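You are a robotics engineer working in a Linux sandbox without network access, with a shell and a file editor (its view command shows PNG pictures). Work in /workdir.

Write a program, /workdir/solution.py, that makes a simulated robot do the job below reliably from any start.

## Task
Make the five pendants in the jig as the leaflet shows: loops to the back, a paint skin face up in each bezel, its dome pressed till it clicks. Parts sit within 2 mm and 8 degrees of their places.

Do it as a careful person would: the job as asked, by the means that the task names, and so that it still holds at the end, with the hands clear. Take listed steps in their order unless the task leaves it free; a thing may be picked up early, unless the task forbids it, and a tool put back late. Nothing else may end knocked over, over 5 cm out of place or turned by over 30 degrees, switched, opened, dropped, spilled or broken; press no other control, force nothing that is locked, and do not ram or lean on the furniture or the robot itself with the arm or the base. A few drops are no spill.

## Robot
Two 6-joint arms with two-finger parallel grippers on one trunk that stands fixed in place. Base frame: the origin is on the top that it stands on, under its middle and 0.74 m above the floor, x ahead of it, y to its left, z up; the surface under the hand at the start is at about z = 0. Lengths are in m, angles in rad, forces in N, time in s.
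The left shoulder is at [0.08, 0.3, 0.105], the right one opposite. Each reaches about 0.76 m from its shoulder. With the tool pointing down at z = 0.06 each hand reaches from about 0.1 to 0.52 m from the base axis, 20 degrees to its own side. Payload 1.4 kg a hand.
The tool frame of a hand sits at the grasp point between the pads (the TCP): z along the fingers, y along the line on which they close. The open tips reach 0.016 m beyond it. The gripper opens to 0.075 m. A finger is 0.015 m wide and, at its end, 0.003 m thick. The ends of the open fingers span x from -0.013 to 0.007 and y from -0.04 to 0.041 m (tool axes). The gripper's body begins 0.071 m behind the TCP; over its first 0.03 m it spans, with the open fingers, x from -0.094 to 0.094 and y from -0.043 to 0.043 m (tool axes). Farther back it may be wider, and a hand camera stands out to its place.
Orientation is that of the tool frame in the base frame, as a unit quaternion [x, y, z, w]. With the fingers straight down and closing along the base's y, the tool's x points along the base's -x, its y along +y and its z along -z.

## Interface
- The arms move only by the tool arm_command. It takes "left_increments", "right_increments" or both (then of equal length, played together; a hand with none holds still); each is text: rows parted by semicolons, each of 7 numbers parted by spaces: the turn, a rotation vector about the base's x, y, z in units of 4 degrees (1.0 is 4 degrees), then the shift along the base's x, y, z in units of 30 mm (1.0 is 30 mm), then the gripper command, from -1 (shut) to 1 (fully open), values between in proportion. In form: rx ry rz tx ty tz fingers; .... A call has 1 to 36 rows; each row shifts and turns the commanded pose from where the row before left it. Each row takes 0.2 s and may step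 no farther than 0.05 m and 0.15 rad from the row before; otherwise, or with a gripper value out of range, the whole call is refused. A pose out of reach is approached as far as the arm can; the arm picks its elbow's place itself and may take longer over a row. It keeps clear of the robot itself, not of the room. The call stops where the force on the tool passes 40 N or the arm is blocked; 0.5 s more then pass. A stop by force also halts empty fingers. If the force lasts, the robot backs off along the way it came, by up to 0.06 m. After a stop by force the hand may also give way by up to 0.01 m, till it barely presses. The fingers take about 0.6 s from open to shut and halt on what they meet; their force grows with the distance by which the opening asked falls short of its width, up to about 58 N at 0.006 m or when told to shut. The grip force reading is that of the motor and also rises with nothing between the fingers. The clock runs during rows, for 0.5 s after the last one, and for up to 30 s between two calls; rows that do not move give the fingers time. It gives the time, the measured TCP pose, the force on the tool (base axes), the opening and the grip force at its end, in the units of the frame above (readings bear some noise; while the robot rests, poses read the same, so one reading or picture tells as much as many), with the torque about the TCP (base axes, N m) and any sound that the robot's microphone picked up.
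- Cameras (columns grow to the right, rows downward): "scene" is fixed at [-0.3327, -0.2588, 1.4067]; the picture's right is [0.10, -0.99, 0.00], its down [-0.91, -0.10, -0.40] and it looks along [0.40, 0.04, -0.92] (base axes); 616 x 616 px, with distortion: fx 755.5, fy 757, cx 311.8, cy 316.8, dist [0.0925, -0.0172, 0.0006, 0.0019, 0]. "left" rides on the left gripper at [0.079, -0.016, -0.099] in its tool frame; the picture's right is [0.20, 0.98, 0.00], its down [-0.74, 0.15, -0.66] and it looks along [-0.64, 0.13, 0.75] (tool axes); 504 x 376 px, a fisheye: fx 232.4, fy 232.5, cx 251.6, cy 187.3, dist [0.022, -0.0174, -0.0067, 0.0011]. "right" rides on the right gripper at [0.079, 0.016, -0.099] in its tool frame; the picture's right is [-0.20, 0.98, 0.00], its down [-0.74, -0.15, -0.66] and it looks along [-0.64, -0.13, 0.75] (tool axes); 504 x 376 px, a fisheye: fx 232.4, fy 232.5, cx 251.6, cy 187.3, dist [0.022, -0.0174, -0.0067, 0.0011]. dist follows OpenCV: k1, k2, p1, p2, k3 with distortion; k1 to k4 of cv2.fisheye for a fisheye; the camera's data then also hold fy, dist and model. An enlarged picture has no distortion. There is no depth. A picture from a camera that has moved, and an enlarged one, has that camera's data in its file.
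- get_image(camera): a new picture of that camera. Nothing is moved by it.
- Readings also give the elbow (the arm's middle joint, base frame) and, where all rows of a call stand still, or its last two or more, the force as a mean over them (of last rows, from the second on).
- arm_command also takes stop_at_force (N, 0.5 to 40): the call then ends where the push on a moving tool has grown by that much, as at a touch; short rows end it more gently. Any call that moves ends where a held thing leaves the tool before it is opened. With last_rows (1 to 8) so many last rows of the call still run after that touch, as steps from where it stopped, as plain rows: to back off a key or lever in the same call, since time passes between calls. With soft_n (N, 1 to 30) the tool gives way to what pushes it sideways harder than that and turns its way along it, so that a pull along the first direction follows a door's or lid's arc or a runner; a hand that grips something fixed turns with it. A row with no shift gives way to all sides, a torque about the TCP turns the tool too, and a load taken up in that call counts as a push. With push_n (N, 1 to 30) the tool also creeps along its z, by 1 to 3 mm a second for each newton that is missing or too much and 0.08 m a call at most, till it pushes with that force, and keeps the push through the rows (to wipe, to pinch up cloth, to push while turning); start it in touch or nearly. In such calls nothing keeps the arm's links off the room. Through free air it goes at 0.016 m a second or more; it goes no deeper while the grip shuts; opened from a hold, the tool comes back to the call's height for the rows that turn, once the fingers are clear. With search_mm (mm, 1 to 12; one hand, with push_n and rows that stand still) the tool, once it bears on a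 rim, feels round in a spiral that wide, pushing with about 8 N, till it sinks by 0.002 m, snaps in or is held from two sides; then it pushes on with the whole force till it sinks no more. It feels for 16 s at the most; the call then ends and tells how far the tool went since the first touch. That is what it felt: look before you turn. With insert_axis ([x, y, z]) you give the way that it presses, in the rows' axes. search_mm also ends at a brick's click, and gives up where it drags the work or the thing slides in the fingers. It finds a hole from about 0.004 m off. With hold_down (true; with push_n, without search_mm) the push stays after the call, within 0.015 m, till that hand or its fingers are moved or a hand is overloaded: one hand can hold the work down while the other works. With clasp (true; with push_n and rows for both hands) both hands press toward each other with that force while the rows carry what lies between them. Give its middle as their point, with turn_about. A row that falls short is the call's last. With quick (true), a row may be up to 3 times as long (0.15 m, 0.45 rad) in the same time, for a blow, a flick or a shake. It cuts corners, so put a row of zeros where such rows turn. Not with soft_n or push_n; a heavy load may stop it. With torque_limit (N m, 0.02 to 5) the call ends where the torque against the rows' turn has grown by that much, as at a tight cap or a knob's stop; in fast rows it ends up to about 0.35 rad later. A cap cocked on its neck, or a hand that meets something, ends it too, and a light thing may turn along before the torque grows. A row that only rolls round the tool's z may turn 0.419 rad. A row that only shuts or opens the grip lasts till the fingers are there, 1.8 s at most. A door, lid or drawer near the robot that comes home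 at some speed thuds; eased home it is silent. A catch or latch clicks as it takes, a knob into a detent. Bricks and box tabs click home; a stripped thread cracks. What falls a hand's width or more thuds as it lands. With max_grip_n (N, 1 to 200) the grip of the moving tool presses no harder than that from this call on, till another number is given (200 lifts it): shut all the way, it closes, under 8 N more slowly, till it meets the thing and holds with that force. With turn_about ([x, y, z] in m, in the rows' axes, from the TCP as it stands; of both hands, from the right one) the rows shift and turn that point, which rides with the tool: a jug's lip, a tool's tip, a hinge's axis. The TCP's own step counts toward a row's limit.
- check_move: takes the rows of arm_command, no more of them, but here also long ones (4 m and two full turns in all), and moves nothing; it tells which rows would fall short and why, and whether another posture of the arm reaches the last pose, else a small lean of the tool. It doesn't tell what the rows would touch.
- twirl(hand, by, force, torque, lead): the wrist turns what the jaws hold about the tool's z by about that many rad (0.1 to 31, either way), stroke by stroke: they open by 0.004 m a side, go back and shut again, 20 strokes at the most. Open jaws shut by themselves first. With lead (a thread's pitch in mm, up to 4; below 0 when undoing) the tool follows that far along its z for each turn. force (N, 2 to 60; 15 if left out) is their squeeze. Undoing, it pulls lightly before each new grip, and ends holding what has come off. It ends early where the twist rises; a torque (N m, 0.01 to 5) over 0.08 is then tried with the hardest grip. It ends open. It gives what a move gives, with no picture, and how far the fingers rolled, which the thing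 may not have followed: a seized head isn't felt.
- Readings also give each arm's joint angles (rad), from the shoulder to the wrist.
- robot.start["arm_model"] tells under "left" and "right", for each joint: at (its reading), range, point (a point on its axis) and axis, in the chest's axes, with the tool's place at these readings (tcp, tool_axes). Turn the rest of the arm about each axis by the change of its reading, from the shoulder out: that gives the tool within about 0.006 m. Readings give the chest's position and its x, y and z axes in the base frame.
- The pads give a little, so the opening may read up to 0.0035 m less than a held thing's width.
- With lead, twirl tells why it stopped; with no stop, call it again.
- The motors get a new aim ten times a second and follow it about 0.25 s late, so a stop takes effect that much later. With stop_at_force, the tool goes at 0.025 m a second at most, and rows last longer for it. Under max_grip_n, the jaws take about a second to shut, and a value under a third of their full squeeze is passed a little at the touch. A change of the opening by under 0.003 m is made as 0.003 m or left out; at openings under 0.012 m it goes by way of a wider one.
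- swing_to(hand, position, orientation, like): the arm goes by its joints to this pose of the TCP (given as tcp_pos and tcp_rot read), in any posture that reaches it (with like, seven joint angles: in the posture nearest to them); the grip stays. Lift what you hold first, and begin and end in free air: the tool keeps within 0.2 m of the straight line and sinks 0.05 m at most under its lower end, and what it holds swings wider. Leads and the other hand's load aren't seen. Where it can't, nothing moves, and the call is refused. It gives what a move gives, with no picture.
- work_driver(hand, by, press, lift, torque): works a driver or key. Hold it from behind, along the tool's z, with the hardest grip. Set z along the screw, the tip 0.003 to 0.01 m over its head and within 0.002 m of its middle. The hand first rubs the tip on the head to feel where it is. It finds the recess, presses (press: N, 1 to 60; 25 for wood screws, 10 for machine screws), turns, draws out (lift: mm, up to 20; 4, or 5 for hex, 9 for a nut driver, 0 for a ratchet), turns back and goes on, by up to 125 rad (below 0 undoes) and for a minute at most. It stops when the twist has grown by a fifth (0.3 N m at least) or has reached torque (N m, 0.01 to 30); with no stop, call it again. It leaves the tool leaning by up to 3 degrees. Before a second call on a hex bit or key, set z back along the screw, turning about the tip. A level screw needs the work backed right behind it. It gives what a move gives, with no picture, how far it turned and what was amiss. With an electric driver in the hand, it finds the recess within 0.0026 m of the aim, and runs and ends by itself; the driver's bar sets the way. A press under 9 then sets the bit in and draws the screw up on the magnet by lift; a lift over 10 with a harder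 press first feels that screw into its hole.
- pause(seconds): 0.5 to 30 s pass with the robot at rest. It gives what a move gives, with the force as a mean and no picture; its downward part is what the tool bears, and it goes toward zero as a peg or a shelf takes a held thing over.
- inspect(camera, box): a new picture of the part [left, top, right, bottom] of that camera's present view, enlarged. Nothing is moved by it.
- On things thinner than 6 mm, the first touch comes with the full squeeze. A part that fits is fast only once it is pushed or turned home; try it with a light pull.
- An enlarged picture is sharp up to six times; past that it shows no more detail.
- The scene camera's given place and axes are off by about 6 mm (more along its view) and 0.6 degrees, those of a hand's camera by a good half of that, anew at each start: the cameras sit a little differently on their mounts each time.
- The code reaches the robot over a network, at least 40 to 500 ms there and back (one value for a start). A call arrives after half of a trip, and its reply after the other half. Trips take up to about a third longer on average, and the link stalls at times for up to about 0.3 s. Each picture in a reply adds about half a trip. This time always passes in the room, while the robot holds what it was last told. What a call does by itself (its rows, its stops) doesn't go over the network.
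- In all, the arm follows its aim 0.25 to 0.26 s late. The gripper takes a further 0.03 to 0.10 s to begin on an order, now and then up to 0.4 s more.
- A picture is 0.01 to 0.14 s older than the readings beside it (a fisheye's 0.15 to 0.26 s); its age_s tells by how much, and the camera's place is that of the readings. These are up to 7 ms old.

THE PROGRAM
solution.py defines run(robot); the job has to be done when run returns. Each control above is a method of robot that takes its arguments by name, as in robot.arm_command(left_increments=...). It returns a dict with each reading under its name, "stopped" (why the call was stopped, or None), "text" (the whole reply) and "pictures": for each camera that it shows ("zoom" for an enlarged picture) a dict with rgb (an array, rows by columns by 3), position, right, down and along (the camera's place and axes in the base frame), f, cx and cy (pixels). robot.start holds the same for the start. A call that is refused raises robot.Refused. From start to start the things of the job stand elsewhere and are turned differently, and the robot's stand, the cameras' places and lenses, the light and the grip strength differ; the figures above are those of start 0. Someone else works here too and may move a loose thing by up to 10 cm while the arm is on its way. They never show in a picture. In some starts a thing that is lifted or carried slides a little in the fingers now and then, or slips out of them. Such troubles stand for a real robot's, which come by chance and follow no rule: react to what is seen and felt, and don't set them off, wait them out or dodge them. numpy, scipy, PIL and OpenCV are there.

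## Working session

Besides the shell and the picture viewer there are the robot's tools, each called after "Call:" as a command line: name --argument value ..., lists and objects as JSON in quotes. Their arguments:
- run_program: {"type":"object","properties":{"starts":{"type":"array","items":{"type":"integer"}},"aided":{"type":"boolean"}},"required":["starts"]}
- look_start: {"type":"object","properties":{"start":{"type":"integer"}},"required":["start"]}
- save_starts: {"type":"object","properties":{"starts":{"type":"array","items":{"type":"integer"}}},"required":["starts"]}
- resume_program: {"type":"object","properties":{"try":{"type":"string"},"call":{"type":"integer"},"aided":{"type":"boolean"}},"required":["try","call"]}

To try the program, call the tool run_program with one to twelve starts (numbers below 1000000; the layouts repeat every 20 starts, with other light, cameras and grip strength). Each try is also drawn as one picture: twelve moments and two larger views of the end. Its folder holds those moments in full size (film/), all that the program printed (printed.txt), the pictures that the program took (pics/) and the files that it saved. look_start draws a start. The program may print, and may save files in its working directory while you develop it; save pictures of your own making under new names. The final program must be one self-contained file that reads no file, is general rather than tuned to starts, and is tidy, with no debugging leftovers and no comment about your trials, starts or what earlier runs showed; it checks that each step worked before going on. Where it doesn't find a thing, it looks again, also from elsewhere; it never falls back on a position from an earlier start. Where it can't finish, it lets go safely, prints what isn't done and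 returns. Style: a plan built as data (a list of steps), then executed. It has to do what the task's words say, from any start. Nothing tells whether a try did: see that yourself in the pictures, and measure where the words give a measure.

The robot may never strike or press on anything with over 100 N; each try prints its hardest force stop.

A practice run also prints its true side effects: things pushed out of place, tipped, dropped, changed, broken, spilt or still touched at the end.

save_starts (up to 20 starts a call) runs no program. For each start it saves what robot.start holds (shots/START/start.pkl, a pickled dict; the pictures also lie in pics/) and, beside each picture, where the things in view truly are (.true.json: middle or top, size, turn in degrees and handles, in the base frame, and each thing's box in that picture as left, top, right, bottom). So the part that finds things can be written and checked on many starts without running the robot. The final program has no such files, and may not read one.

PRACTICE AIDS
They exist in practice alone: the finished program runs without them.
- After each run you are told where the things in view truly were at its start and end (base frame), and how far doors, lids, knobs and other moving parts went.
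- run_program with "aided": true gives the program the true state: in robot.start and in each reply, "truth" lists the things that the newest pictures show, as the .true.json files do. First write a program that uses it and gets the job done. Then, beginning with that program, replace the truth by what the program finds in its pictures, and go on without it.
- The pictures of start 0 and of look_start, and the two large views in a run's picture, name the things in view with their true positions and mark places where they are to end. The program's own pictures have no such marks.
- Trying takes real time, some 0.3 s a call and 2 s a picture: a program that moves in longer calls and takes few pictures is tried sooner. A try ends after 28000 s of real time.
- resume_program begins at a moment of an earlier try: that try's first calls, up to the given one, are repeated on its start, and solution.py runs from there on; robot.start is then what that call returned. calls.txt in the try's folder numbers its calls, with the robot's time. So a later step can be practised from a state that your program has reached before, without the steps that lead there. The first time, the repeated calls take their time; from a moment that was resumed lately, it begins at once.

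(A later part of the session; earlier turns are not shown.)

```bash
cd /workdir; cat src/a_head.py src/b_kit.py src/d_arm.py
```

```text
"""Makes five paint skin pendants in the jig: bezels first, then skins, then domes.

The scene camera finds the jig, the boards and the parts.  Everything finer is
measured by fitting the kit's outlines to enlarged pictures of the hand's camera.
Lengths are in metres and angles in radians; poses are 4 x 4 matrices.
"""
import re
from collections import Counter, deque, namedtuple
from dataclasses import dataclass, field, replace
from functools import cache, partial
from itertools import product

import cv2
import numpy as np
from scipy.ndimage import gaussian_filter1d
from scipy.spatial.transform import Rotation

MM = 0.001
DEG = np.pi / 180
inv = np.linalg.inv


# ------------------------------------------------------------------ poses

def pose(x=0.0, y=0.0, z=0.0, yaw=0.0):
    """A level pose."""
    return twist([0, 0, yaw, x, y, z])


def twist(six):
    """The pose given by a rotation vector and a shift."""
    result = np.eye(4)
    result[:3, :3] = cv2.Rodrigues(np.array(six[:3], float))[0]
    result[:3, 3] = six[3:]
    return result


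def untwist(matrix):
    return np.r_[Rotation.from_matrix(matrix[:3, :3]).as_rotvec(), matrix[:3, 3]]


def frame(axes, origin):
    """The pose with these (nearly square) x, y and z axes."""
    result = np.eye(4)
    left, _, right = np.linalg.svd(np.array(axes, float).T)
    result[:3, :3] = left @ right
    result[:3, 3] = origin
    return result


def apply(matrix, points):
    return np.asarray(points, float) @ matrix[:3, :3].T + matrix[:3, 3]


def yaw_of(matrix):
    return np.arctan2(matrix[1, 0] - matrix[0, 1], matrix[0, 0] + matrix[1, 1])


def tilt_of(matrix):
    return np.arccos(np.clip(matrix[2, 2], -1, 1))


def levelled(matrix, z=None):
    return pose(*matrix[:2, 3], matrix[2, 3] if z is None else z, yaw_of(matrix))


def raised(matrix, height):
    return pose(z=height) @ matrix


def apart(one, other):
    """The level distance between two poses."""
    return np.linalg.norm(one[:2, 3] - other[:2, 3])


def turn_between(one, other):
    return np.linalg.norm(untwist(inv(one) @ other)[:3])


def wrap(angle, period=2 * np.pi):
    return (angle + period / 2) % period - period / 2


def unit(vectors):
    return vectors / (np.linalg.norm(vectors, axis=-1, keepdims=True) + 1e-12)


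def spread(tilt=0.0, yaw=0.0, xy=0.0, z=0.0):
    """How far a pose may be off, in its own axes (degrees and millimetres)."""
    return np.array([tilt * DEG, tilt * DEG, yaw * DEG, xy * MM, xy * MM, z * MM]) + 1e-6



# ------------------------------------------------------------------ the kit

@dataclass(frozen=True)
class Shape:
    """A rounded rectangle: half the sides of its core and the radius round that, in mm."""
    name: str
    core: tuple
    radius: float
    period: float       # the least turn after which it looks the same, 0 for any

    def outline(self, step=1.2):
        """Points of the core's edge, and the way outward from each."""
        points, normals = [], []
        count = max(4, int(np.pi / 2 * self.radius / step))
        for quarter, corner in enumerate(((1, 1), (-1, 1), (-1, -1), (1, -1))):
            corner = np.multiply(corner, self.core)
            angles = (quarter + (np.arange(count) + 0.5) / count) * np.pi / 2
            points += [corner] * count
            normals += list(np.c_[np.cos(angles), np.sin(angles)])
            outward = np.array([np.cos((quarter + 1) * np.pi / 2), np.sin((quarter + 1) * np.pi / 2)])
            length = 2 * self.core[quarter % 2]
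            pieces = int(length / step)
            for piece in range(pieces):
                points.append(corner + np.array([-outward[1], outward[0]]) * length * (piece + 0.5) / pieces)
                normals.append(outward)
        return np.array(points, float), np.array(normals)

    def width(self, turn=0.0):
        """The width between fingers that are turned so far against it, in metres."""
        return 2 * MM * (self.radius + np.abs([np.cos(turn), np.sin(turn)]) @ self.core)


ROUND = Shape("round", (0, 0), 18.0, 0.0)
OVAL = Shape("oval", (0, 6), 15.0, np.pi)
SQUARE = Shape("square", (12, 12), 4.5, np.pi / 2)


class Contour:
    """The silhouette of level rings round a shape, each given as (growth, height) in mm.

    sign is 1 where it is brighter outside, -1 where darker and 0 where that varies;
    facing is 1 for only the stretch toward the eye.  With toward, only the stretch is
    kept that faces that way by more than the cosine cone.
    """

    def __init__(self, shape, rings, sign=0, facing=0, at=(0, 0), step=1.2, toward=None, cone=-0.5):
        core, normals = shape.outline(step)
        if toward is not None:
            kept = normals @ unit(np.array(toward, float)) > cone
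            core, normals = core[kept], normals[kept]
        self.outward = np.c_[normals, np.zeros(len(core))]
        self.rings = MM * np.array([np.c_[at + core + (shape.radius + growth) * normals,
                                          np.full(len(core), height)] for growth, height in rings])
        self.sign, self.facing = sign, facing

    def edges(self, eye):
        rays = self.rings - eye
        slopes = (rays * self.outward).sum(2) / np.maximum(-rays[..., 2], 1e-3)
        kept = np.flatnonzero(self.facing * (slopes[0] + 0.15) <= 0)
        outward = self.outward[kept]
        return (self.rings[slopes.argmax(0)[kept], kept], outward[:, [1, 0, 2]] * [-1, 1, 0],
                outward, np.full(len(kept), self.sign))


class Silhouette:
    """The outline of the convex solid with these corners."""

    def __init__(self, corners):
        self.corners = corners

    def edges(self, eye):
        rays = self.corners - eye
        ends = self.corners[cv2.convexHull(np.float32(rays[:, :2] / rays[:, 2:]), returnPoints=False)[:, 0]]
        sides = np.roll(ends, -1, axis=0) - ends
        lengths = np.cumsum(np.linalg.norm(sides, axis=1))
        marks = np.arange(0, lengths[-1], 1.2 * MM)
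        side = np.searchsorted(lengths, marks, side="right")
        along = unit(sides[side])
        points = ends[side] + sides[side] - along * (lengths[side] - marks)[:, None]
        return points, along, points - self.corners.mean(0), np.zeros(len(points))


class Strokes:
    """Straight edges, each given as (start, end, outward, sign, number of points) in mm."""

    def __init__(self, strokes):
        rows = [(MM * (np.add(start, np.subtract(end, start) * share)), unit(np.subtract(end, start)),
                 outward, sign)
                for start, end, outward, sign, count in strokes
                for share in np.arange(1, count + 1) / (count + 1)]
        self.columns = tuple(np.array(column, float) for column in zip(*rows))

    def edges(self, eye):
        return self.columns


class Model:
    """The edges that a thing shows, the level at which most of them lie, and their extent."""

    def __init__(self, level, radius, *lines):
        self.level, self.radius, self.lines = level * MM, radius * MM, lines

    def edges(self, eye):
        return tuple(np.concatenate(column) for column in zip(*(line.edges(eye) for line in self.lines)))


WALL = 2.45             # mm that a bezel reaches beyond its skin and dome
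FLOOR = 2.0 * MM        # a bezel's floor
HEIGHTS = {"bezel": 9 * MM, "skin": 3 * MM, "dome": 12 * MM}
RIM = HEIGHTS["bezel"]
LOOP = Shape("loop", (0, 0), 4.7, 0.0)
POST = Shape("post", (0, 0), 10.0, 0.0)


@cache
def loop_model(shape, flipped):
    at, z = (0, shape.core[1] + shape.radius + WALL + 3.3), 1.3 if flipped else 7.8
    return Model(z, at[1] + LOOP.radius, Contour(LOOP, [(0.1, z)], at=at, step=0.6, toward=(0, 1)),
                 Contour(LOOP, [(-2.47, z - 0.1)], at=at, step=0.9))


@cache
def hollow_model(shape):
    """The inner edges of a bezel's wall: at its top, and at its foot on the far side."""
    return Model(8, 25, Contour(shape, [(0.6, 8.1)], step=2.4), Contour(shape, [(0.3, 2)], facing=-1, step=2.4))


@cache
def part_model(kind, shape, flipped):
    """The edges of a part that lies right side up or upside down; either way its origin is at the bottom."""
    radius = np.hypot(*shape.core) + shape.radius
    if kind == "bezel" and flipped:
        return Model(8, radius + WALL, Contour(shape, [(WALL, 8.3), (WALL - 0.7, 9)]),
                     Contour(shape, [(WALL - 0.7, 9)], step=2.4), Contour(shape, [(WALL, 0)], facing=1))
    if kind == "bezel":
        return Model(8, radius + 11, Contour(shape, [(WALL, 9)]), Contour(shape, [(WALL, 0.7)], facing=1),
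                     hollow_model(shape).lines[0], *loop_model(shape, flipped).lines)
    if kind == "skin":
        return Model(3, radius, Contour(shape, [(0, 3)]), Contour(shape, [(0, 0.4)], facing=1, step=2.4))
    cap = [(shape.radius * (np.cos(angle) - 1), 7.2 + 4.8 * np.sin(angle)) for angle in np.linspace(0.1, 1.0, 10)]
    rings = [(0, 0), (0, 7.2)] + ([(-3.5, 12)] if shape is SQUARE else cap)
    if flipped:
        return Model(8, radius, Contour(shape, [(growth, 12 - height) for growth, height in rings]))
    return Model(4, radius, Contour(shape, rings))


@cache
def standing_model(kind, shape):
    """The outline of a part that stands on its edge and faces along x."""
    x, y, z = np.vstack([ring for line in part_model(kind, shape, False).lines[:2] for ring in line.rings]).T
    return Model(x.max() / MM, 36, Silhouette(np.c_[z - z.max() / 2, y, x + x.max()]))


def hull(shape, growth, low, high):
    """The corners of an upright solid round a shape; growth in mm, low and high in metres."""
    rings = [(growth, low / MM), (growth, high / MM)]
    return Contour(shape, rings, step=4).rings.reshape(-1, 3)


@dataclass(frozen=True)
class Pendant:
    """One pendant of the leaflet, and its nest on the jig (mm to the right and to the back)."""
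    nest: tuple
    shape: Shape
    metal: str
    paint: str


LEAFLET = (
    Pendant((-34, 28), SQUARE, "silver", "orange"),
    Pendant((34, 28), SQUARE, "gold", "purple"),
    Pendant((-64, -33.9), ROUND, "gold", "pink"),
    Pendant((0, -33.9), OVAL, "copper", "green"),
    Pendant((64, -33.9), ROUND, "silver", "blue"),
)

# The four fences of a nest: core and radius of their outer edge, its span in degrees,
# and how far behind the nest's middle the mark for the loop lies.
FENCES = {SQUARE: ((11.93, 11.93), 11.8, (0, 90), 22.95),
          ROUND: ((0, 0), 25.15, (23.85, 66.15), 24.37),
          OVAL: ((0.48, 6.44), 21.5, (23.2, 66.9), 27.37)}
FENCE_HEIGHT, FENCE_WIDTH = 4.8 * MM, 2.72 * MM
JIG_TOP, BOARD_TOP, POST_TOP = 16 * MM, 6 * MM, 15 * MM
JIG_PLATE = Shape("jig", (94, 66), 1.0, np.pi)
BOARD_PLATE = Shape("board", (134, 69), 1.0, np.pi)
POSTS = [(x * MM, y * MM) for x in (-105, -35, 35, 105) for y in (-37, 37)]


def jig_model():
    strokes, marks = [], []
    for pendant in LEAFLET:
        core, radius, span, mark = FENCES[pendant.shape]
        angles = np.linspace(*span, 4) * DEG
        for mirror in ((1, 1, 1), (1, -1, 1), (-1, 1, 1), (-1, -1, 1)):
            middle = np.r_[pendant.nest + np.multiply(core, mirror[:2]), FENCE_HEIGHT / MM]
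            rays = np.c_[np.cos(angles), np.sin(angles), 0 * angles] * mirror
            outer, inner = middle + radius * rays, middle + (radius - FENCE_WIDTH / MM) * rays
            strokes += [(outer[k], outer[k + 1], rays[k] + rays[k + 1], -1, 3) for k in range(3)]
            strokes += [(inner[k], inner[k + 1], -rays[k] - rays[k + 1], -1, 2) for k in range(3)]
            strokes += [(outer[end], inner[end], rays[end] - rays[beside], -1, 2)
                        for end, beside in ((0, 1), (3, 2))]
        at = np.add(pendant.nest, (0, mark))
        marks += [Contour(Shape("mark", (0, 0), size, 0.0), [(0, 0)], sign, at=at, step=2)
                  for size, sign in ((5.03, 1), (4.05, -1))]
    return Model(4, 105, Strokes(strokes), *marks)


JIG = jig_model()
FENCE_POINTS = JIG.lines[0].columns[0]
JIG_AND_PLATE = Model(3, 122, *JIG.lines,
                      Contour(JIG_PLATE, [(0, -JIG_TOP / MM), (0, 0)], step=3))
BOARD = Model(4, 155, Contour(BOARD_PLATE, [(0, 0), (0, BOARD_TOP / MM)], sign=1, step=4))

# The hand's frame has its origin midway between the pads' tips, x along the line on which
# they close, y away from the camera and z up the fingers.  HAND is its pose in the tool's.
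HAND = frame([[0, -1, 0], [-1, 0, 0], [0, 0, -1]], [0.0015, 0, 0.0152])
FULL_OPENING = 75 * MM
TIP_HALF_WIDTH = 5.5 * MM


def finger_model(opening):
    strokes = []
    for side in (1, -1):
        def at(x, y, z):
            return side * (x + opening / 2 / MM), y, z
        strokes += [(at(0, -5.35, 0), at(0, 5.48, 0.04), (-side, 0, 0), 1, 8),
                    (at(0, 5.48, 0.04), at(0, 22.7, 20), (-side, 0, 0), 1, 8),
                    (at(2.85, -5.81, 0.3), at(4.96, -5.69, 12), (side, 0, 0), 1, 12),
                    (at(-0.2, -5.35, 0), at(1.1, -5.35, 0), (0, -1, -1), 1, 2),
                    (at(1.2, -5.67, -0.3), at(2.4, -5.67, -0.3), (0, -1, -1), 1, 3)]
    return Model(0, 45, Strokes(strokes))


def hand_solids(opening):
    """Convex solids that together cover what the camera sees of the fingers and the gripper's body."""
    sections = [(-0.4, 3, -6, 5.5), (14, 5.5, -6, 17.6), (30, 12, -7, 27), (80, 30, -12, 30)]
    fingers = [[(side * (opening / 2 / MM + x), y, z)
                for z, thick, near, far in sections[k:k + 2] for x in (0, thick) for y in (near, far)]
               for side in (1, -1) for k in range(len(sections) - 1)]
    return MM * np.array(fingers + [list(product((-45, 45), (-25, 30), (86, 112)))])


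# ------------------------------------------------------------------ cameras and arms

class Trouble(Exception):
    """A step cannot go on as it was planned."""


def enlarge(robot, camera, place, points):
    """An enlarged picture that just holds these points, by a camera that has this pose."""
    lens = robot.start["pictures"][camera]
    size = np.array(lens["rgb"].shape[1::-1])
    seen = apply(inv(place), points)
    angles = np.arctan2(np.linalg.norm(seen[:, :2], axis=1), seen[:, 2])
    radii = np.tan(np.minimum(angles, 1.2)) if camera == "scene" else angles
    pixels = [lens["cx"], lens["cy"]] + lens["f"] * radii[:, None] * unit(seen[:, :2])
    if camera != "scene":
        pixels = np.clip(pixels, [lens["cx"] - 165, 0], [lens["cx"] + 165, 290])
    side = int(np.clip(np.ptp(pixels, axis=0).max(), 84, size.min()))
    corner = np.clip((pixels.min(0) + pixels.max(0) - side) / 2, 0, size - side).astype(int)
    reply = robot.inspect(camera=camera, box=[*corner.tolist(), *(corner + side).tolist()])
    return Picture(reply["pictures"]["zoom"])


class Arm:
    """One arm, with what has been learnt of how it differs from its readings.

    The joints stick, so a pose is reached well only by a move that ends with every joint
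    running the same way as the last time.  lower() makes such a move and keeps the lag.
    """

    JOINTS = [0, 1, 3, 4, 5, 6]
    RUN_UP = np.array([0.03, -0.025, -0.02, 0, -0.03, 0.035])   # of the joints that a descent may leave still
    RISE = 24 * MM
    SAFE_HEIGHT = 46 * MM       # of the fingertips: above the parts, wherever they lie
    CARRY_HEIGHT = 62 * MM
    INNER_RADIUS = 0.185        # nearer to its foot, the hand may not turn freely
    WRIST = 0.2                 # behind the fingertips
    HINGE = 0.28                # the slant of the readings turns the hand about a point so far behind them
    EASY_REACH = 0.39           # of the wrist
    LONGEST = 0.55              # no pose farther from its foot is worth trying
    SHOULDER = 80 * MM          # nearer to its foot, the shoulder is in the camera's way
    GRIP_FORCE = 15

    def __init__(self, robot, side):
        self.robot, self.side = robot, side
        model = robot.start["arm_model"][side]
        chest = frame(robot.start["chest axes"], robot.start["chest position"])
        self.rest = np.array(model["at"])[self.JOINTS]
        self.limits = np.array(model["range"])[self.JOINTS]
        self.pivots = apply(chest, np.array(model["point"])[self.JOINTS])
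        self.axes = unit(np.array(model["axis"])[self.JOINTS] @ chest[:3, :3].T)
        self.rest_pose = chest @ frame(model["tool_axes"], model["tcp"]) @ HAND
        self.foot = self.pivots[0, :2]
        self.inward = -np.sign(self.foot[1])        # the sense of a bearing toward the other arm
        self.lag, self.strokes = np.zeros(6), 0
        self.slant, self.lift = np.zeros(3), 0.0
        self.fingers, self.halted = 1.0, None
        self.failed = deque(maxlen=6)       # poses that it fell short of, or from which it saw nothing
        self.note(robot.start)
        self.aim = self.read
        self.mount = inv(self.read) @ Picture(robot.start["pictures"][side]).camera
        self.knows_tips = False

    def note(self, reply):
        tool = np.eye(4)
        tool[:3, :3] = Rotation.from_quat(reply[f"{self.side}_tcp_rot"]).as_matrix()
        tool[:3, 3] = reply[f"{self.side}_tcp_pos"]
        self.read = tool @ HAND
        self.opening = reply[f"{self.side}_width"]

    # Geometry

    def forward(self, joints):
        """The hand's pose at these joint angles, and how it moves with each of them."""
        chain, axes, pivots = np.eye(4), [], []
        for axis, pivot, turn in zip(self.axes, self.pivots, joints - self.rest):
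            axes.append(chain[:3, :3] @ axis)
            pivots.append(apply(chain, pivot))
            link = twist([*(axis * turn), 0, 0, 0])
            link[:3, 3] = pivot - link[:3, :3] @ pivot
            chain = chain @ link
        hand = chain @ self.rest_pose
        return hand, np.c_[axes, np.cross(axes, hand[:3, 3] - pivots)].T

    def solve(self, hand):
        """The joint angles for a pose of the hand."""
        bearing = self.bearing(hand)
        joints = np.array([bearing, 0.2, 1.8, 1.15, 1.57, wrap(bearing - yaw_of(hand) - np.pi / 2)])
        for _ in range(20):
            now, slopes = self.forward(joints)
            miss = np.r_[untwist(hand @ inv(now))[:3], (hand - now)[:3, 3]]
            step = np.linalg.solve(slopes.T @ slopes + 1e-7 * np.eye(6), slopes.T @ miss)
            joints += step / max(1, np.abs(step).max() / 0.5)
            if np.abs(step).max() < 1e-4:
                break
        return joints

    def bearing(self, place):
        return np.arctan2(*(place[:2, 3] - self.foot)[::-1])

    def radius(self, place):
        return np.linalg.norm(place[:2, 3] - self.foot)

    def strain(self, hand):
        """How uneasy a pose is: turned far, or at so long a reach that its height is poorly kept."""
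        stretch = np.linalg.norm(hand[:2, 3] + self.WRIST * hand[:2, 2] - self.foot) - self.EASY_REACH
        return abs(wrap(yaw_of(hand) + np.pi / 2)) / np.pi + 60 * max(stretch, 0)

    def station(self, bearing, radius, z):
        """The pose of a hand that points straight away from the arm's foot."""
        return pose(*(self.foot + radius * np.array([np.cos(bearing), np.sin(bearing)])), z, bearing - np.pi / 2)

    def corrected(self, place, way=1):
        """The true pose for a pose that is read or, with way -1, the other way round."""
        result = raised(place, way * self.lift)
        slant = apply(pose(yaw=self.bearing(place)), way * self.slant)
        result[:3, :3] = twist([*slant, 0, 0, 0])[:3, :3] @ place[:3, :3]
        return raised(result, self.HINGE * (place[2, 2] - result[2, 2]))

    @property
    def hand(self):
        return self.corrected(self.read)

    place = hand

    def learn(self, seen, known):
        """Corrects the readings by a thing whose turn and height are known; gives the correction."""
        before = self.hand
        truly = known @ inv(seen) @ before
        self.slant = apply(pose(yaw=-self.bearing(self.read)), untwist(truly @ inv(self.read))[:3])
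        self.lift += truly[2, 3] - self.hand[2, 3]
        return self.hand @ inv(before)

    def margin(self, goal):
        """How far the joints stay from their ends at this pose; below zero where it is out of reach."""
        goal = self.corrected(goal, -1)
        joints = self.solve(goal)
        if not np.allclose(self.forward(joints)[0], goal, atol=1e-3):
            return -1.0
        return np.minimum(joints - self.limits[:, 0], self.limits[:, 1] - joints).min()

    def spans(self, goal):
        """Whether the hand can come down onto a pose with a free view, and has not failed there before."""
        return (self.radius(goal) < self.LONGEST and self.radius(goal @ self.mount) > self.SHOULDER
                and not any(apart(goal, other) < 20 * MM and turn_between(goal, other) < 5 * DEG
                            for other in self.failed)
                and all(self.margin(raised(goal, height * MM)) > least
                        for height, least in ((50, 0.0), (25, 0.05), (0, 0.09))))

    def clear(self, goals):
        """Whether the robot lets the hand go to the first of these poses and on through the rest."""
        goals = [self.corrected(goal, -1) for goal in goals]
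        route = self.route(goals[0])
        route = route[::-(1 + len(route) // 20)][::-1]
        reply = self.robot.check_move(**self.rows([self.within_limits(place) for place in route + goals]))
        short = re.search(r"fall short: row ([\d, ]+)", reply["text"])
        return not short or max(map(int, re.findall(r"\d+", short[1]))) <= len(route)

    def route(self, end):
        """Poses that lead at carrying height to above this one, round the arm's own foot."""
        def over(place, bearing=None, radius=None):
            bearing = self.bearing(place) if bearing is None else bearing
            radius = self.radius(place) if radius is None else radius
            result = pose(yaw=bearing - self.bearing(place)) @ place
            result[:2, 3] = self.foot + radius * np.array([np.cos(bearing), np.sin(bearing)])
            result[2, 3] = max(place[2, 3], self.CARRY_HEIGHT - self.lift)
            return result

        ends = [over(place, radius=max(self.radius(place), self.INNER_RADIUS)) for place in (self.aim, end)]
        turns = [untwist(pose(yaw=np.pi / 2 - self.bearing(place)) @ place)[:3] for place in ends]
        count = int(max(apart(*ends) / 0.03, np.linalg.norm(turns[1] - turns[0]) / 0.12)) + 2
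        poses = [over(self.aim)]
        for share in np.linspace(0, 1, count):
            place = pose(*((1 - share) * ends[0] + share * ends[1])[:3, 3])
            turn = twist([*((1 - share) * turns[0] + share * turns[1]), 0, 0, 0])
            place = place @ pose(yaw=self.bearing(place) - np.pi / 2) @ turn
            poses.append(over(place, radius=max(self.radius(place), self.INNER_RADIUS)))
        return poses + [over(end)]

    # Moves

    def rows(self, poses):
        tools = [place @ inv(HAND) for place in [self.aim, *poses]]
        rows = [[*untwist(after @ inv(before))[:3] / (4 * DEG), *(after - before)[:3, 3] / 0.03, self.fingers]
                for before, after in zip(tools, tools[1:])]
        return {f"{self.side}_increments": "; ".join(" ".join(f"{v:.5f}" for v in row) for row in rows)}

    def within_limits(self, place):
        """The pose, or the nearest one that leaves the wrist some room."""
        joints = self.solve(place)
        return self.forward(np.clip(joints, self.limits[:, 0] + 0.015, self.limits[:, 1] - 0.015))[0]

    def play(self, poses, **options):
        """Commands these poses, one row each unless they lie too far apart; gives the last reply."""
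        steps = []
        poses = [self.within_limits(place) for place in poses]
        for before, after in zip([self.aim, *poses], poses):
            change = untwist(inv(before) @ after)
            count = int(max(np.linalg.norm(change[:3]) / 0.14, np.linalg.norm(change[3:]) / 0.04)) + 1
            steps += [before @ twist(change * (k + 1) / count) for k in range(count)]
        for first in range(0, len(steps), 36):
            part = steps[first:first + 36]
            reply = self.robot.arm_command(**self.rows(part), **options)
            self.note(reply)
            self.halted = reply["stopped"] or ("out of reach" if "out of reach" in reply["text"] else None)
            self.aim = self.read if self.halted else part[-1]
            if self.halted:
                break
        return reply

    def move(self, poses):
        self.play(poses)
        if self.halted == "out of reach":
            self.failed.append(self.corrected(poses[-1]))
        if self.halted:
            raise Trouble(f"the {self.side} arm was halted: {self.halted}")

    def open_to(self, opening):
        """Sets the opening that the fingers take during the next move."""
        self.fingers = float(np.clip(2 * opening / FULL_OPENING - 1, -1, 1))

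    def holds(self):
        """Whether a part keeps the shut fingers apart."""
        return self.opening > 24 * MM

    def grip(self, opening=0.0):
        """Opens or shuts the fingers where the hand stands."""
        self.open_to(opening)
        self.play([self.aim] * 2, max_grip_n=self.GRIP_FORCE)

    def rise(self, height):
        self.move([raised(self.aim, height / 2)] + [raised(self.aim, height)] * 3)

    def glide(self, goal):
        """Shifts the hand slowly toward a pose, without turning it."""
        shift = (goal - self.hand)[:3, 3]
        self.move([pose(*shift * share) @ self.aim for share in (0.25, 0.5, 0.75, 1, 1)])

    def travel(self, goal):
        goal = self.corrected(goal, -1)
        self.move(self.route(goal) + [goal] * 2)
        self.strokes = 0

    def lower(self, goal):
        """Comes straight down onto a pose, after a run-up above it."""
        far = apart(self.hand, goal) > 25 * MM or abs(yaw_of(inv(self.hand) @ goal)) > 20 * DEG
        if far:
            self.lag = np.clip(self.lag, -0.015, 0.015)
        end = self.forward(self.solve(self.corrected(goal, -1)) + self.lag)[0]
        top = self.solve(raised(end, max(self.RISE, self.SAFE_HEIGHT - goal[2, 3])))
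        top[3] = min(top[3], self.limits[3, 1] - 0.02)
        run_up = [self.forward(top + share * self.RUN_UP)[0] for share in (1, 1, 0.75, 0.5, 0.3, 0.15, 0)]
        top = run_up[-1]
        if far:
            self.move(self.route(top))
        lead = [raised(self.aim, max(top[2, 3] - self.aim[2, 3], 0))] * 2
        self.move(lead + run_up + [raised(end, height * MM) for height in (18, 12, 8, 5, 3, 1.5, 0, 0, 0)])
        lag = np.clip(self.solve(self.aim) - self.solve(self.read), -0.04, 0.04)
        self.strokes = 1 if far else self.strokes + 1
        self.lag += (lag - self.lag) * max(1 / self.strokes, 0.5)

    def push_down(self, force):
        """Pushes straight down till the force has grown by this much; gives what was heard."""
        reply = self.play([raised(self.aim, -4 * MM * row) for row in range(1, 33)], stop_at_force=force)
        heard = re.search(r"heard: (.*)", reply["text"])
        return heard[1] if heard else ""

    # The hand's camera

    def view(self, points):
        """An enlarged picture of these points, with the hand marked as hiding what is behind."""
        picture = enlarge(self.robot, self.side, self.hand @ self.mount, points)
        picture.camera = self.hand @ self.mount
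        for solid in hand_solids(self.opening):
            picture.hide(apply(self.hand, solid))
        return picture

    def find_tips(self):
        """Measures where the camera sits against the open fingers; it takes a light background."""
        picture = enlarge(self.robot, self.side, self.mount,
                          MM * np.array([(-48, -12, 0), (48, -12, 0), (-48, 25, 20), (48, 25, 20)]))
        picture.camera = self.mount
        model = finger_model(FULL_OPENING)
        best = max((fit(picture, model, np.eye(4), spread(0.2, 0.2, 4, 4), 4 * MM, pose(x * MM, y * MM))
                    for x in (-4, 0, 4) for y in (-5, 0, 5)), key=lambda found: found.support)
        if best.support > 0.9:
            self.mount = inv(best.pose) @ self.mount
            self.knows_tips = True
```

```bash
cd /workdir; cat src/c_vision.py src/e_bench.py | head -c 29500
```

```text
# ------------------------------------------------------------------ vision

Fit = namedtuple("Fit", "pose support count")


class Picture:
    """An enlarged (distortion-free) picture, and the camera's pose when it was taken."""

    def __init__(self, data):
        self.rgb = np.ascontiguousarray(data["rgb"], np.float32)
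        self.tone = 16 * np.sqrt(self.rgb)
        self.f = float(data["f"])
        self.centre = np.array([data["cx"], data["cy"]], float)
        self.camera = frame([data["right"], data["down"], data["along"]], data["position"])
        self.hidden = np.zeros(self.rgb.shape[:2], np.uint8)
        grain = gaussian_filter1d(cv2.blur(self.tone, (1, 5)), 0.7, axis=1, order=1)
        self.faint = max(1.0, 3 * np.median(np.sqrt((grain ** 2).mean(2))))     # the least edge that counts

    def project(self, points):
        seen = apply(inv(self.camera), points)
        return self.f * seen[..., :2] / np.maximum(seen[..., 2:], 0.01) + self.centre

    def onto_level(self, pixels, z):
        """Where the rays through these pixels meet the level z."""
        rays = np.c_[(pixels - self.centre) / self.f, np.ones(len(pixels))] @ self.camera[:3, :3].T
        eye = self.camera[:3, 3]
        return eye + rays * ((z - eye[2]) / np.minimum(rays[:, 2:], -0.05))

    def pixel_size(self, point):
        return max(apply(inv(self.camera), point)[2], 0.02) / self.f

    def hide(self, points, margin=3):
        """Leaves what lies behind this convex solid out of later fits."""
        pixels = np.clip(self.project(points), -4000, 4000)
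        hull = cv2.convexHull(pixels.round().astype(np.int32))
        cv2.fillConvexPoly(self.hidden, hull, 1)
        cv2.polylines(self.hidden, [hull], True, 1, 2 * margin)

    def shows(self, pixels, border=4):
        height, width = self.hidden.shape
        inside = ((pixels >= border) & (pixels < [width - border, height - border])).all(-1)
        at = np.where(inside[..., None], pixels, 0).astype(int)
        return inside & (self.hidden[at[..., 1], at[..., 0]] == 0)

    def sample(self, image, pixels):
        pixels = pixels.astype(np.float32)
        return cv2.remap(image, pixels[..., 0], pixels[..., 1], cv2.INTER_LINEAR,
                         borderMode=cv2.BORDER_REPLICATE)

    def colours(self, points):
        """The colours at those of these points that show, relative to the light neutral tones."""
        pixels = self.project(points)
        pixels = pixels[self.shows(pixels)]
        if len(pixels) < 5:
            return None
        flat = self.rgb[::4, ::4].reshape(-1, 3)
        neutral = flat[np.ptp(flat, axis=1) < 0.3 * flat.max(1) + 2]
        grey = neutral.mean(1)
        white = np.median(neutral[grey >= np.percentile(grey, 80)], axis=0)
        return (self.sample(cv2.blur(self.rgb, (3, 3)), pixels[None])[0] + 1) / (white + 1)


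def edge_steps(picture, pixels, normals, signs, reach, keep=4):
    """The strongest steps of colour across each expected edge: their offsets and strengths."""
    offsets = np.arange(-np.ceil(reach) - 3, np.ceil(reach) + 3.01, 0.5)
    along = np.c_[-normals[:, 1], normals[:, 0]]
    line = pixels[:, None] + offsets[None, :, None] * normals[:, None]
    profile = np.mean([picture.sample(picture.tone, line + k * along[:, None])
                       for k in (-2, -1, 0, 1, 2)], axis=0)
    slope = 2 * gaussian_filter1d(profile, 1.4, axis=1, order=1)
    strength = np.where(signs[:, None] == 0, np.sqrt((slope ** 2).mean(2)),
                        signs[:, None] * slope.mean(2))
    before, middle, after = strength[:, 4:-6], strength[:, 5:-5], strength[:, 6:-4]
    peaks = np.where((middle >= before) & (middle > after) & (middle > 0), middle, 0)
    shift = 0.25 * (before - after) / np.minimum(before - 2 * middle + after, -1e-6)
    best = np.argsort(-peaks, axis=1)[:, :keep]
    places = offsets[5:-5] + np.clip(shift, -0.25, 0.25)
    return np.take_along_axis(places, best, 1), np.take_along_axis(peaks, best, 1)


def seen_edges(picture, model, place):
    """The model's edge points that the picture can show: points, pixels, normals and signs."""
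    points, along, outward, signs = model.edges(apply(inv(place), picture.camera[:3, 3]))
    pixels = picture.project(apply(place, points))
    tangents = unit(picture.project(apply(place, points + 1e-4 * along)) - pixels)
    normals = np.c_[-tangents[:, 1], tangents[:, 0]]
    outside = picture.project(apply(place, points + 1e-4 * outward)) - pixels
    normals *= np.where((outside * normals).sum(1) < 0, -1, 1)[:, None]
    shown = picture.shows(pixels)
    return points[shown], pixels[shown], normals[shown], signs[shown]


def fit(picture, model, guess, sigma, reach, start=None):
    """Moves a model from its guessed pose till its edges lie on those of the picture.

    sigma holds the pose near the guess, and reach bounds the search across an edge.
    """
    place = guess if start is None else start
    size = picture.pixel_size(place[:3, 3])
    finest = max(0.5, 0.08 * MM / size)
    width = max(reach / size / 2, finest)
    widths = list(np.geomspace(width, finest, 2 + int(2 * np.log(width / finest)))) + [finest]
    for width in widths:
        points, pixels, normals, signs = seen_edges(picture, model, place)
        if len(points) < 8:
            return Fit(place, 0.0, 0)
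        offsets, strengths = edge_steps(picture, pixels, normals, signs, 2.5 * width + 2)
        merit = strengths ** 2 / (strengths ** 2 + picture.faint ** 2)
        merit *= strengths / (strengths[:, :1] + 1e-6)
        noise = width * np.sqrt(max(len(points), 30) / 30)
        for _ in range(4):
            to_camera = inv(picture.camera) @ place
            seen = apply(to_camera, points)
            now = picture.f * seen[:, :2] / seen[:, 2:] + picture.centre
            misses = offsets + ((pixels - now) * normals).sum(1)[:, None]
            weights = merit * np.exp(-0.5 * (misses / width) ** 2)
            weights /= weights.sum(1, keepdims=True) + 0.15
            pull = np.c_[normals, -(normals * seen[:, :2]).sum(1) / seen[:, 2]]
            pull = (picture.f * pull / seen[:, 2:]) @ to_camera[:3, :3]
            slopes = np.c_[np.cross(points, pull), pull] / noise
            normal = slopes.T @ (slopes * weights.sum(1)[:, None]) + np.diag(sigma ** -2)
            wanted = slopes.T @ (weights * misses).sum(1) / noise
            wanted -= untwist(inv(guess) @ place) / sigma ** 2
            place = place @ twist(np.linalg.solve(normal, wanted))
    agree = (np.abs(misses) < 2.5 * finest) & (strengths > np.maximum(0.4 * strengths[:, :1], picture.faint))
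    return Fit(place, float(agree.any(1).mean()), len(points))


def match(picture, model, guess, radius, turns, cell, count=1):
    """The level poses near a guess at which the model's edges agree best with the picture's.

    The picture is flattened onto the model's level, and the directions of its edges
    are correlated with the model's.  Gives (score, pose) pairs, the best first.
    """
    z = guess[2, 3] + model.level
    half = int(np.ceil((model.radius + 0.012) / cell))
    span = half + int(np.ceil(radius / cell))
    fine = int(np.clip(round(cell / picture.pixel_size(guess[:3, 3])), 1, 3))
    steps = (np.arange((2 * span + 1) * fine) - (fine - 1) / 2) / fine - span
    xs, ys = np.meshgrid(guess[0, 3] + cell * steps, guess[1, 3] + cell * steps)
    pixels = picture.project(np.dstack([xs, ys, np.full_like(xs, z)]))
    size = (2 * span + 1,) * 2
    flat = cv2.resize(picture.sample(picture.tone, pixels), size, interpolation=cv2.INTER_AREA)
    shown = cv2.resize(picture.shows(pixels).astype(np.float32), size, interpolation=cv2.INTER_AREA)
    dx, dy = (cv2.Sobel(flat, cv2.CV_32F, *order, scale=1 / 8) for order in ((1, 0), (0, 1)))
    xx, yy, xy = (dx * dx).mean(2), (dy * dy).mean(2), (dx * dy).mean(2)
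    gain = shown / (xx + yy + picture.faint ** 2)
    fields = [cv2.GaussianBlur(part * gain, (0, 0), 0.8) for part in (xx - yy, 2 * xy)]
    best = np.full((2 * (span - half) + 1,) * 2, -1.0, np.float32)
    best_turn = np.zeros_like(best)
    for turn in turns:
        place = guess @ pose(yaw=turn)
        points, along = model.edges(apply(inv(place), picture.camera[:3, 3]))[:2]
        first, second = (picture.onto_level(picture.project(apply(place, p)), z)[:, :2]
                         for p in (points, points + 1e-4 * along))
        angles = 2 * np.arctan2(*(second - first).T[::-1]) + np.pi
        at = np.clip(((first - guess[:2, 3]) / cell).round().astype(int) + half, 0, 2 * half)
        score = 0
        for field, values in zip(fields, (np.cos(angles), np.sin(angles))):
            kernel = np.zeros((2 * half + 1,) * 2, np.float32)
            np.add.at(kernel, (at[:, 1], at[:, 0]), values / len(values))
            score = score + cv2.matchTemplate(field, kernel, cv2.TM_CCORR)
        best_turn[score > best] = turn
        best = np.maximum(best, score)
    found = []
    for _ in range(count):
        _, score, _, (column, row) = cv2.minMaxLoc(best)
        shift = cell * (np.array([column, row]) - (span - half))
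        found.append((score, pose(*shift) @ guess @ pose(yaw=best_turn[row, column])))
        cv2.circle(best, (column, row), int(0.008 / cell) + 1, -1.0, -1)
    return found



# ------------------------------------------------------------------ what is where

COLOURS = {"gold": (1, 0.76, 0.24), "copper": (1, 0.52, 0.28), "silver": (1, 1, 1), "clear": (1, 1, 1),
           "orange": (1, 0.55, 0.28), "purple": (0.63, 0.48, 1), "pink": (1, 0.35, 0.65),
           "green": (0.5, 1, 0.48), "blue": (0.38, 0.54, 1)}
BACKING = (1, 0.84, 0.62)       # the colour of a skin's back
COLOURLESS = ("silver", "clear")
LEVELS = (0.0, BOARD_TOP, POST_TOP)     # the jig's top is about as high as the posts
SURE, FAIR, LIKELY = 0.82, 0.64, 0.52   # shares of a part's edges that agree with a picture


def tilts(*sizes):
    """No tilt, then tilts of these many degrees toward six sides."""
    return [np.eye(4)] + [twist([size * DEG * np.cos(way), size * DEG * np.sin(way), 0, 0, 0, 0])
                          for size in sizes for way in np.arange(6) * np.pi / 3]


def ring(place, radius):
    angles = np.arange(12) * np.pi / 6
    return place[:3, 3] + radius * np.c_[np.cos(angles), np.sin(angles), 0 * angles]


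def is_dark_plate(picture, place):
    inside, outside = (picture.sample(picture.rgb, picture.project(
        apply(place, Contour(BOARD_PLATE, [(growth, 0)], step=8).rings)))[0].mean(1) for growth in (-8, 14))
    return np.percentile(inside, 70) < 0.6 * np.median(outside)


def tints(colours):
    return colours / colours.max(-1, keepdims=True)


def vivid_share(tinted):
    """How many of these tints are those of bare paint or metal."""
    return np.mean(tinted.min(1) < 0.48)


def bears_out_side(picture, part, place):
    """Whether a fallen bezel lies the way up that it is taken to: only right side up does its hollow show."""
    if part.kind != "bezel" or not part.fell:
        return True
    _, pixels, normals, signs = seen_edges(picture, hollow_model(part.shape), place)
    if len(pixels) < 8:
        return False
    strengths = edge_steps(picture, pixels, normals, signs, 0.5 * MM / picture.pixel_size(place[:3, 3]) + 1)[1]
    return (np.mean(strengths[:, 0] > 1.5 * picture.faint) > 0.6) != part.flipped


def turned_to_loop(picture, bezel, place):
    """A bezel's pose, turned if the picture shows its loop elsewhere."""
    model, sigma = loop_model(bezel.shape, bezel.flipped), spread(0.1, 2, 0.2, 0.1)
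    (_, start), = match(picture, model, place, 0, np.arange(0, 2 * np.pi, bezel.shape.period or 3 * DEG), 0.5 * MM)
    here, there = (fit(picture, model, guess, sigma, 1 * MM) for guess in (place, start))
    if there.count > 15 and there.support > max(0.6, here.support + 0.2):
        return place @ pose(yaw=yaw_of(inv(place) @ there.pose))
    return place


@dataclass(eq=False)
class Fixture:
    """The jig or a board."""
    name: str
    model: Model
    plate: Shape
    z: float            # the height of its model's origin
    top: float          # the height of its plate
    detail: float       # the size of its finest features
    sure: float         # a fit with this much support needs no second thought
    place: np.ndarray = None

    def distance(self, place):
        """How far a pose lies beyond the plate's edge."""
        beyond = np.abs((inv(self.place) @ place)[:2, 3]) - MM * np.add(self.plate.core, self.plate.radius)
        return np.linalg.norm(np.maximum(beyond, 0))

    def seek(self, picture, pivot):
        """The best fit in the picture of a hand that may be higher than it reads, and tilted about a pivot."""
        camera, best = picture.camera, Fit(None, 0.0, 0)
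        for height, tilt in product((0, 12 * MM, -12 * MM), tilts(3, 6)):
            error = pose(*pivot) @ raised(tilt, height) @ pose(*-pivot)
            picture.camera = error @ camera
            (_, start), = match(picture, self.model, self.place, 0.055, np.arange(-10, 11, 2) * DEG, self.detail)
            found = fit(picture, self.model, self.place, spread(3, 6, 30, 8), 3.6 * self.detail, start)
            if found.support > best.support + 0.02 and found.count > 40:
                best = found._replace(pose=inv(error) @ found.pose)
            if best.support > self.sure:
                break
        picture.camera = camera
        return best


@dataclass(eq=False)
class Part:
    """A bezel, skin or dome.  Its pose is kept against what it is on: a fixture, an arm or its bezel."""
    kind: str
    colour: str
    pendant: Pendant
    on: object = None
    local: np.ndarray = None
    missing: bool = True
    flipped: bool = False           # whether it is taken to lie upside down
    fell: bool = False              # whether it may have turned over unseen
    left_at: np.ndarray = None      # where it was when it last left a hand
    done: set = field(default_factory=set)      # the actions that have been carried out on it

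    @property
    def shape(self):
        return self.pendant.shape

    @property
    def name(self):
        return f"{self.colour} {self.shape.name} {self.kind}"

    @property
    def model(self):
        return part_model(self.kind, self.shape, self.flipped)

    @property
    def tint(self):
        return BACKING if self.flipped and self.kind == "skin" else COLOURS[self.colour]

    @property
    def growth(self):
        return WALL if self.kind == "bezel" else 0.0

    @property
    def period(self):
        return 2 * np.pi if self.kind == "bezel" else self.shape.period

    @property
    def place(self):
        return self.on.place @ self.local

    def set(self, place, on=None):
        self.on = on or self.on
        self.local = inv(self.on.place) @ place

    def sides(self):
        """The ways up that it is to be sought, the likelier first; a dome looks alike either way."""
        return [self, replace(self, flipped=not self.flipped)] if self.fell and self.kind != "dome" else [self]

    def width(self, turn):
        return self.shape.width(turn) + 2 * self.growth * MM

    def solid(self, beyond=0.0):
        return apply(self.place, hull(self.shape, self.growth + beyond, 0, HEIGHTS[self.kind]))

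    def turns(self, step, most=np.pi):
        """The turns, this far apart, at which it may look different."""
        count = int(min(most, self.period / 2) / step)
        return step * np.arange(-count, count + 1)

    def spread(self, tilt, yaw, xy, z):
        return spread(tilt, yaw if self.period else 0, xy, z)


class Bench:
    """The arms, the fixtures and the parts, and the ways of looking at them."""

    def __init__(self, robot):
        self.robot = robot
        self.arms = [Arm(robot, side) for side in ("left", "right")]
        self.scene = Picture(robot.start["pictures"]["scene"]).camera
        self.jig = Fixture("jig", JIG_AND_PLATE, JIG_PLATE, JIG_TOP, JIG_TOP, 1.5 * MM, 0.78)
        self.boards = [Fixture("board", BOARD, BOARD_PLATE, 0.0, BOARD_TOP, 3 * MM, 0.97) for _ in range(2)]
        self.fixtures = [self.jig, *self.boards]
        self.parts = ([Part("bezel", pendant.metal, pendant) for pendant in LEAFLET]
                      + [Part("skin", pendant.paint, pendant) for pendant in LEAFLET]
                      + [Part("dome", "clear", pendant) for pendant in LEAFLET])
        self.misleading = []        # (name, pose) of sightings that a closer look did not bear out

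    def bezel(self, part):
        return self.parts[LEAFLET.index(part.pendant)]

    def known(self, but=None):
        """The parts whose places are known, but for one and what lies in it."""
        unknown = [but] + [part for part in self.parts if part.missing]
        return [part for part in self.parts if part not in unknown and part.on not in unknown]

    def contents(self, part):
        return [other for other in self.parts if other.on is part]

    def held(self):
        return next((part for part in self.parts if part.on in self.arms), None)

    def release(self, part, place):
        """Notes that a part has left the hand at this pose."""
        part.set(place, self.nearest_fixture(place))
        part.left_at = place

    def lose(self, part):
        """Notes that a part is not where it was, so that it is sought again."""
        part.missing, part.fell = True, part.left_at is not None and not self.contents(part)
        part.done.clear()

    def doubt(self, part):
        """Gives up a sighting of a part, so that it is sought elsewhere."""
        self.misleading.append((part.name, part.place))
        self.lose(part)

    def seat(self, part):
        """Where a part is to rest in the jig."""
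        if part.kind == "bezel":
            return self.jig.place @ pose(*np.multiply(part.pendant.nest, MM))
        return self.bezel(part).place @ pose(z=FLOOR + (HEIGHTS["skin"] if part.kind == "dome" else 0))

    def posts(self):
        return [(board, pose(x, y, POST_TOP)) for board in self.boards for x, y in POSTS]

    def bare_posts(self, but=None):
        """The posts near which no part is known to be."""
        return [(board, post) for board, post in self.posts()
                if all(apart(other.place, board.place @ post) > 50 * MM for other in self.known(but))]

    def floor(self, place):
        """The height of the plate or the table under a pose."""
        return max([fixture.top for fixture in self.fixtures if fixture.distance(place) == 0], default=0.0)

    def level(self, place):
        """The height at which a part would lie at this pose."""
        on_post = any(apart(board.place @ post, place) < 10 * MM for board, post in self.posts())
        return POST_TOP if on_post else self.floor(place)

    def nearest_fixture(self, place):
        return min(self.fixtures, key=lambda fixture: fixture.distance(place))

    def clear_of_leaflet(self, place):
        """Whether a pose keeps in front of the leaflet, which stands behind the jig."""
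        return (inv(self.jig.place) @ place)[1, 3] < 0.1

    def obstacles(self, but):
        """Points on the edges of the plates and on the tops of the fences, the posts and the other parts."""
        return np.vstack([apply(self.jig.place, FENCE_POINTS)]
                         + [apply(levelled(fixture.place, fixture.top), hull(fixture.plate, 0, 0, 0))
                            for fixture in self.fixtures]
                         + [apply(board.place @ post, hull(POST, 0, 0, 0)) for board, post in self.posts()]
                         + [part.solid(-inset) for part in self.known(but) for inset in (0, 7)])

    # Searching

    def scene_view(self, place, radius):
        return enlarge(self.robot, "scene", self.scene, ring(levelled(place, 0), radius))

    def notice_fixture(self, picture, fixture, guess, radius):
        """Looks in one picture for a fixture within this distance of a guess."""
        guess = levelled(guess, fixture.z)
        cell, most = (2 * MM, 40) if fixture is self.jig else (4 * MM, 88)
        whole = len(fixture.model.edges(np.array([0, 0, 1.0]))[0])
        for _, start in match(picture, fixture.model, guess, radius, np.arange(-most, most + 1, 4) * DEG, cell, 4):
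            if any(other is not fixture and other.place is not None and apart(other.place, start) < 0.13
                   for other in self.fixtures):
                continue
            found = fit(picture, fixture.model, start, spread(2, 4, 10, 5), 8 * MM)
            if (found.support > 0.6 and found.support * found.count > 0.5 * whole
                    and (fixture is self.jig or is_dark_plate(picture, found.pose))):
                fixture.place = levelled(found.pose, fixture.z)
                return

    def sightings(self, picture, around, radius, levels):
        """What one picture shows near a pose: the part that fits best at each spot, and its pose."""
        candidates, sought = [], [side for part in self.parts for side in part.sides()]
        for model, level in product(dict.fromkeys(part.model for part in sought), levels):
            alike = [part for part in sought if part.model is model]
            guess = pose(*around[:2, 3], level, -np.pi / 2)
            for score, start in match(picture, model, guess, radius, alike[0].turns(6 * DEG), 1.0 * MM, 6):
                part = next((part for part in alike if score > 0.2 and self.stands_out(picture, part, start)), None)
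                if part:
                    found = fit(picture, model, start, part.spread(3, 5, 3, 4), 2 * MM)
                    candidates.append((score * found.support, found, part))
        best = []
        for _, found, part in sorted(candidates, key=lambda candidate: -candidate[0]):
            if (found.support > LIKELY and bears_out_side(picture, part, found.pose)
                    and all(apart(found.pose, place) > 25 * MM for _, place in best)):
                best.append((part, found.pose))
        return best

    def notice_parts(self, picture, around, radius, levels, on_posts=False):
        """Looks in one picture for the parts that are missing."""
        eye = picture.camera[:3, 3]
        for seen, place in self.sightings(picture, around, radius, levels):
            ray = place[:3, 3] - eye
            place = pose(*(eye + ray * (self.level(place) - eye[2]) / ray[2]), yaw_of(place))
            if ((self.level(place) == POST_TOP or not on_posts)
                    and all(apart(other.place, place) > 20 * MM for other in self.known())):
                self.notice(seen, place)

    def notice_stray(self, picture, part, around, radius):
        """Looks in one picture for a part that may have fallen aslant onto other things."""
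        self.mask_others(picture, part)
        guess = levelled(around, self.floor(around) + 4 * MM)
        side, found = self.measure_sides(picture, part, guess, (3, 10, 5, 5), radius, turn=np.pi)
        if found.support > FAIR:
            self.notice(side, found.pose)

    def find_standing(self, picture, part, around):
        """The pose at which one picture shows a part standing on its edge, or None."""
        self.mask_others(picture, part)
        model, best = standing_model(part.kind, part.shape), Fit(None, SURE, 0)
        for x, y in product(np.arange(-68, 69, 34) * MM, repeat=2):
            guess = pose(x, y) @ around
            (_, start), = match(picture, model, levelled(guess, self.floor(guess)), 18 * MM,
                                np.arange(0, 360, 9) * DEG, 1.0 * MM)
            found = fit(picture, model, start, spread(5, 6, 3, 2), 3 * MM)
            if found.support > best.support and found.count > 80 and self.clear_of_leaflet(found.pose):
                best = found
        return best.pose

    def notice(self, seen, place):
        """Takes a sighting for a missing part of that look, unless it is of a known part or has misled twice."""
        misled = sum(apart(at, place) < 15 * MM for name, at in self.misleading if name == seen.name)
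        known = any(apart(other.place, place) < 30 * MM for other in self.known() if other.name == seen.name)
        part = min((part for part in self.parts if part.missing and part.name == seen.name),
                   key=lambda part: part.pendant is not seen.pendant, default=None)
        if part and misled < 2 and not known and any(arm.radius(place) < arm.LONGEST for arm in self.arms):
            part.set(place, self.nearest_fixture(place))
            part.missing, part.flipped = False, seen.flipped

    def face(self, part, place):
        """Points spread over what shows of a part's top."""
        height = HEIGHTS["skin"] if part.kind == "skin" else 5 * MM
        return apply(place, np.vstack([hull(part.shape, -inset, height, height) for inset in (3, 6, 9)]))

    def has_colour(self, picture, part, place):
        """Whether a part's top shows its colour; a sheen may grey half of a skin."""
        def agree(colours):
            own, *others = np.linalg.norm(tints(np.median(colours, 0)) - [part.tint, *COLOURS.values()], axis=1)
            return own < min(0.35, min(others) + 0.1)

        colours = picture.colours(self.face(part, place))
        if colours is None:
            return False
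        deepest = colours[np.argsort(tints(colours).min(1))[:int(0.4 * len(colours))]]
        return agree(colours) or part.kind == "skin" and agree(deepest)

    def may_be(self, picture, part, place):
        """Whether the colours at a pose allow for a part; what lies under a dome shows, but pale."""
        if part.kind != "dome":
            return self.has_colour(picture, part, place)
        colours = picture.colours(self.face(part, place))
        return colours is not None and vivid_share(tints(colours)) < 0.25

    def stands_out(self, picture, part, place):
        """Whether a part would look like this; on a dark board, brightness tells silver from glass."""
        around = picture.colours(apply(place, hull(part.shape, 9, 0, 0)))
        if around is None or not self.has_colour(picture, part, place):
            return False
        contrast = np.median(picture.colours(self.face(part, place)).mean(1)) / np.median(around.mean(1))
        if np.median(around) > 0.45 or part.colour not in COLOURLESS:
            return True
        return 1.1 < contrast < 3 if part.colour == "clear" else contrast > 1.6

    # Measuring

    def mask(self, picture, parts):
        for part in parts:
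            picture.hide(part.solid(0.3), margin=2)

    def mask_others(self, picture, part):
        """Hides what would pass for a stray part: other parts, but of those it may lie on only the edges."""
        others = self.known(part)
        self.mask(picture, [other for other in others if other.kind == "dome" or self.jig.distance(other.place) > 0])
        bezels = [(other.model, other.place) for other in others if other.kind == "bezel"]
        for model, place in [(JIG, self.jig.place), *bezels]:
            radius = int(0.9 * MM / picture.pixel_size(place[:3, 3])) + 1
            for pixel in seen_edges(picture, model, place)[1]:
                cv2.circle(picture.hidden, pixel.round().astype(int).tolist(), radius, 1, -1)

    def settle_on(self, arm, fixture, picture, found):
        """Takes over a fit of a fixture: for the arm's corrections, the fixture and the picture."""
        change = arm.learn(found.pose, fixture.place)
        fixture.place = levelled(change @ found.pose, fixture.z)
        picture.camera = change @ picture.camera

    def register(self, arm, fixture):
        """Measures the hand against a fixture that may be some way off; tells whether it was seen."""
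        picture = arm.view(apply(fixture.place, hull(fixture.plate, 30, 0, 0)))
        self.mask(picture, [part for part in self.known() if part.on is arm])
        found = fixture.seek(picture, arm.hand[:3, 3])
        if found.support > 0.6:
            self.settle_on(arm, fixture, picture, found)
        return found.support > 0.6

    def view_nest(self, arm, part):
        """A picture of a part's nest; the hand is measured against the fences in it."""
        picture = arm.view(ring(self.seat(self.bezel(part)), 52 * MM))
        bare = picture.hidden.copy()
        self.mask(picture, self.known())
        found = fit(picture, JIG, self.jig.place, spread(1, 2, 5, 3), 3 * MM)
        if found.support < 0.75:
            (_, start), = match(picture, JIG, self.jig.place, 10 * MM, np.arange(-2, 3) * DEG, 1.0 * MM)
            found = max(found, fit(picture, JIG, self.jig.place, spread(1, 2, 5, 3), 3 * MM, start),
                        key=lambda tried: tried.support)
        if found.support < 0.55 or found.count < 25:
            raise Trouble(f"the {arm.side} hand cannot make out the nest")
        self.settle_on(arm, self.jig, picture, found)
        picture.hidden = bare
        return picture

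    def measure(self, picture, part, guess, sigma, radius, levels=(), turn=20 * DEG):
        """The best fit of a part within this distance and turn of a guess.

        sigma says how far off it is expected to be.  Where the picture does not bear that out,
        the part is also tried aslant and at these other levels.  In a wide search its colour has to agree.
        """
        model = part.model
        by_colour = radius > 10 * MM and not part.done and not self.contents(part)

        def upright():
            yield fit(picture, model, guess, part.spread(*sigma), min(radius, 2 * MM))
            for _, start in match(pi
```

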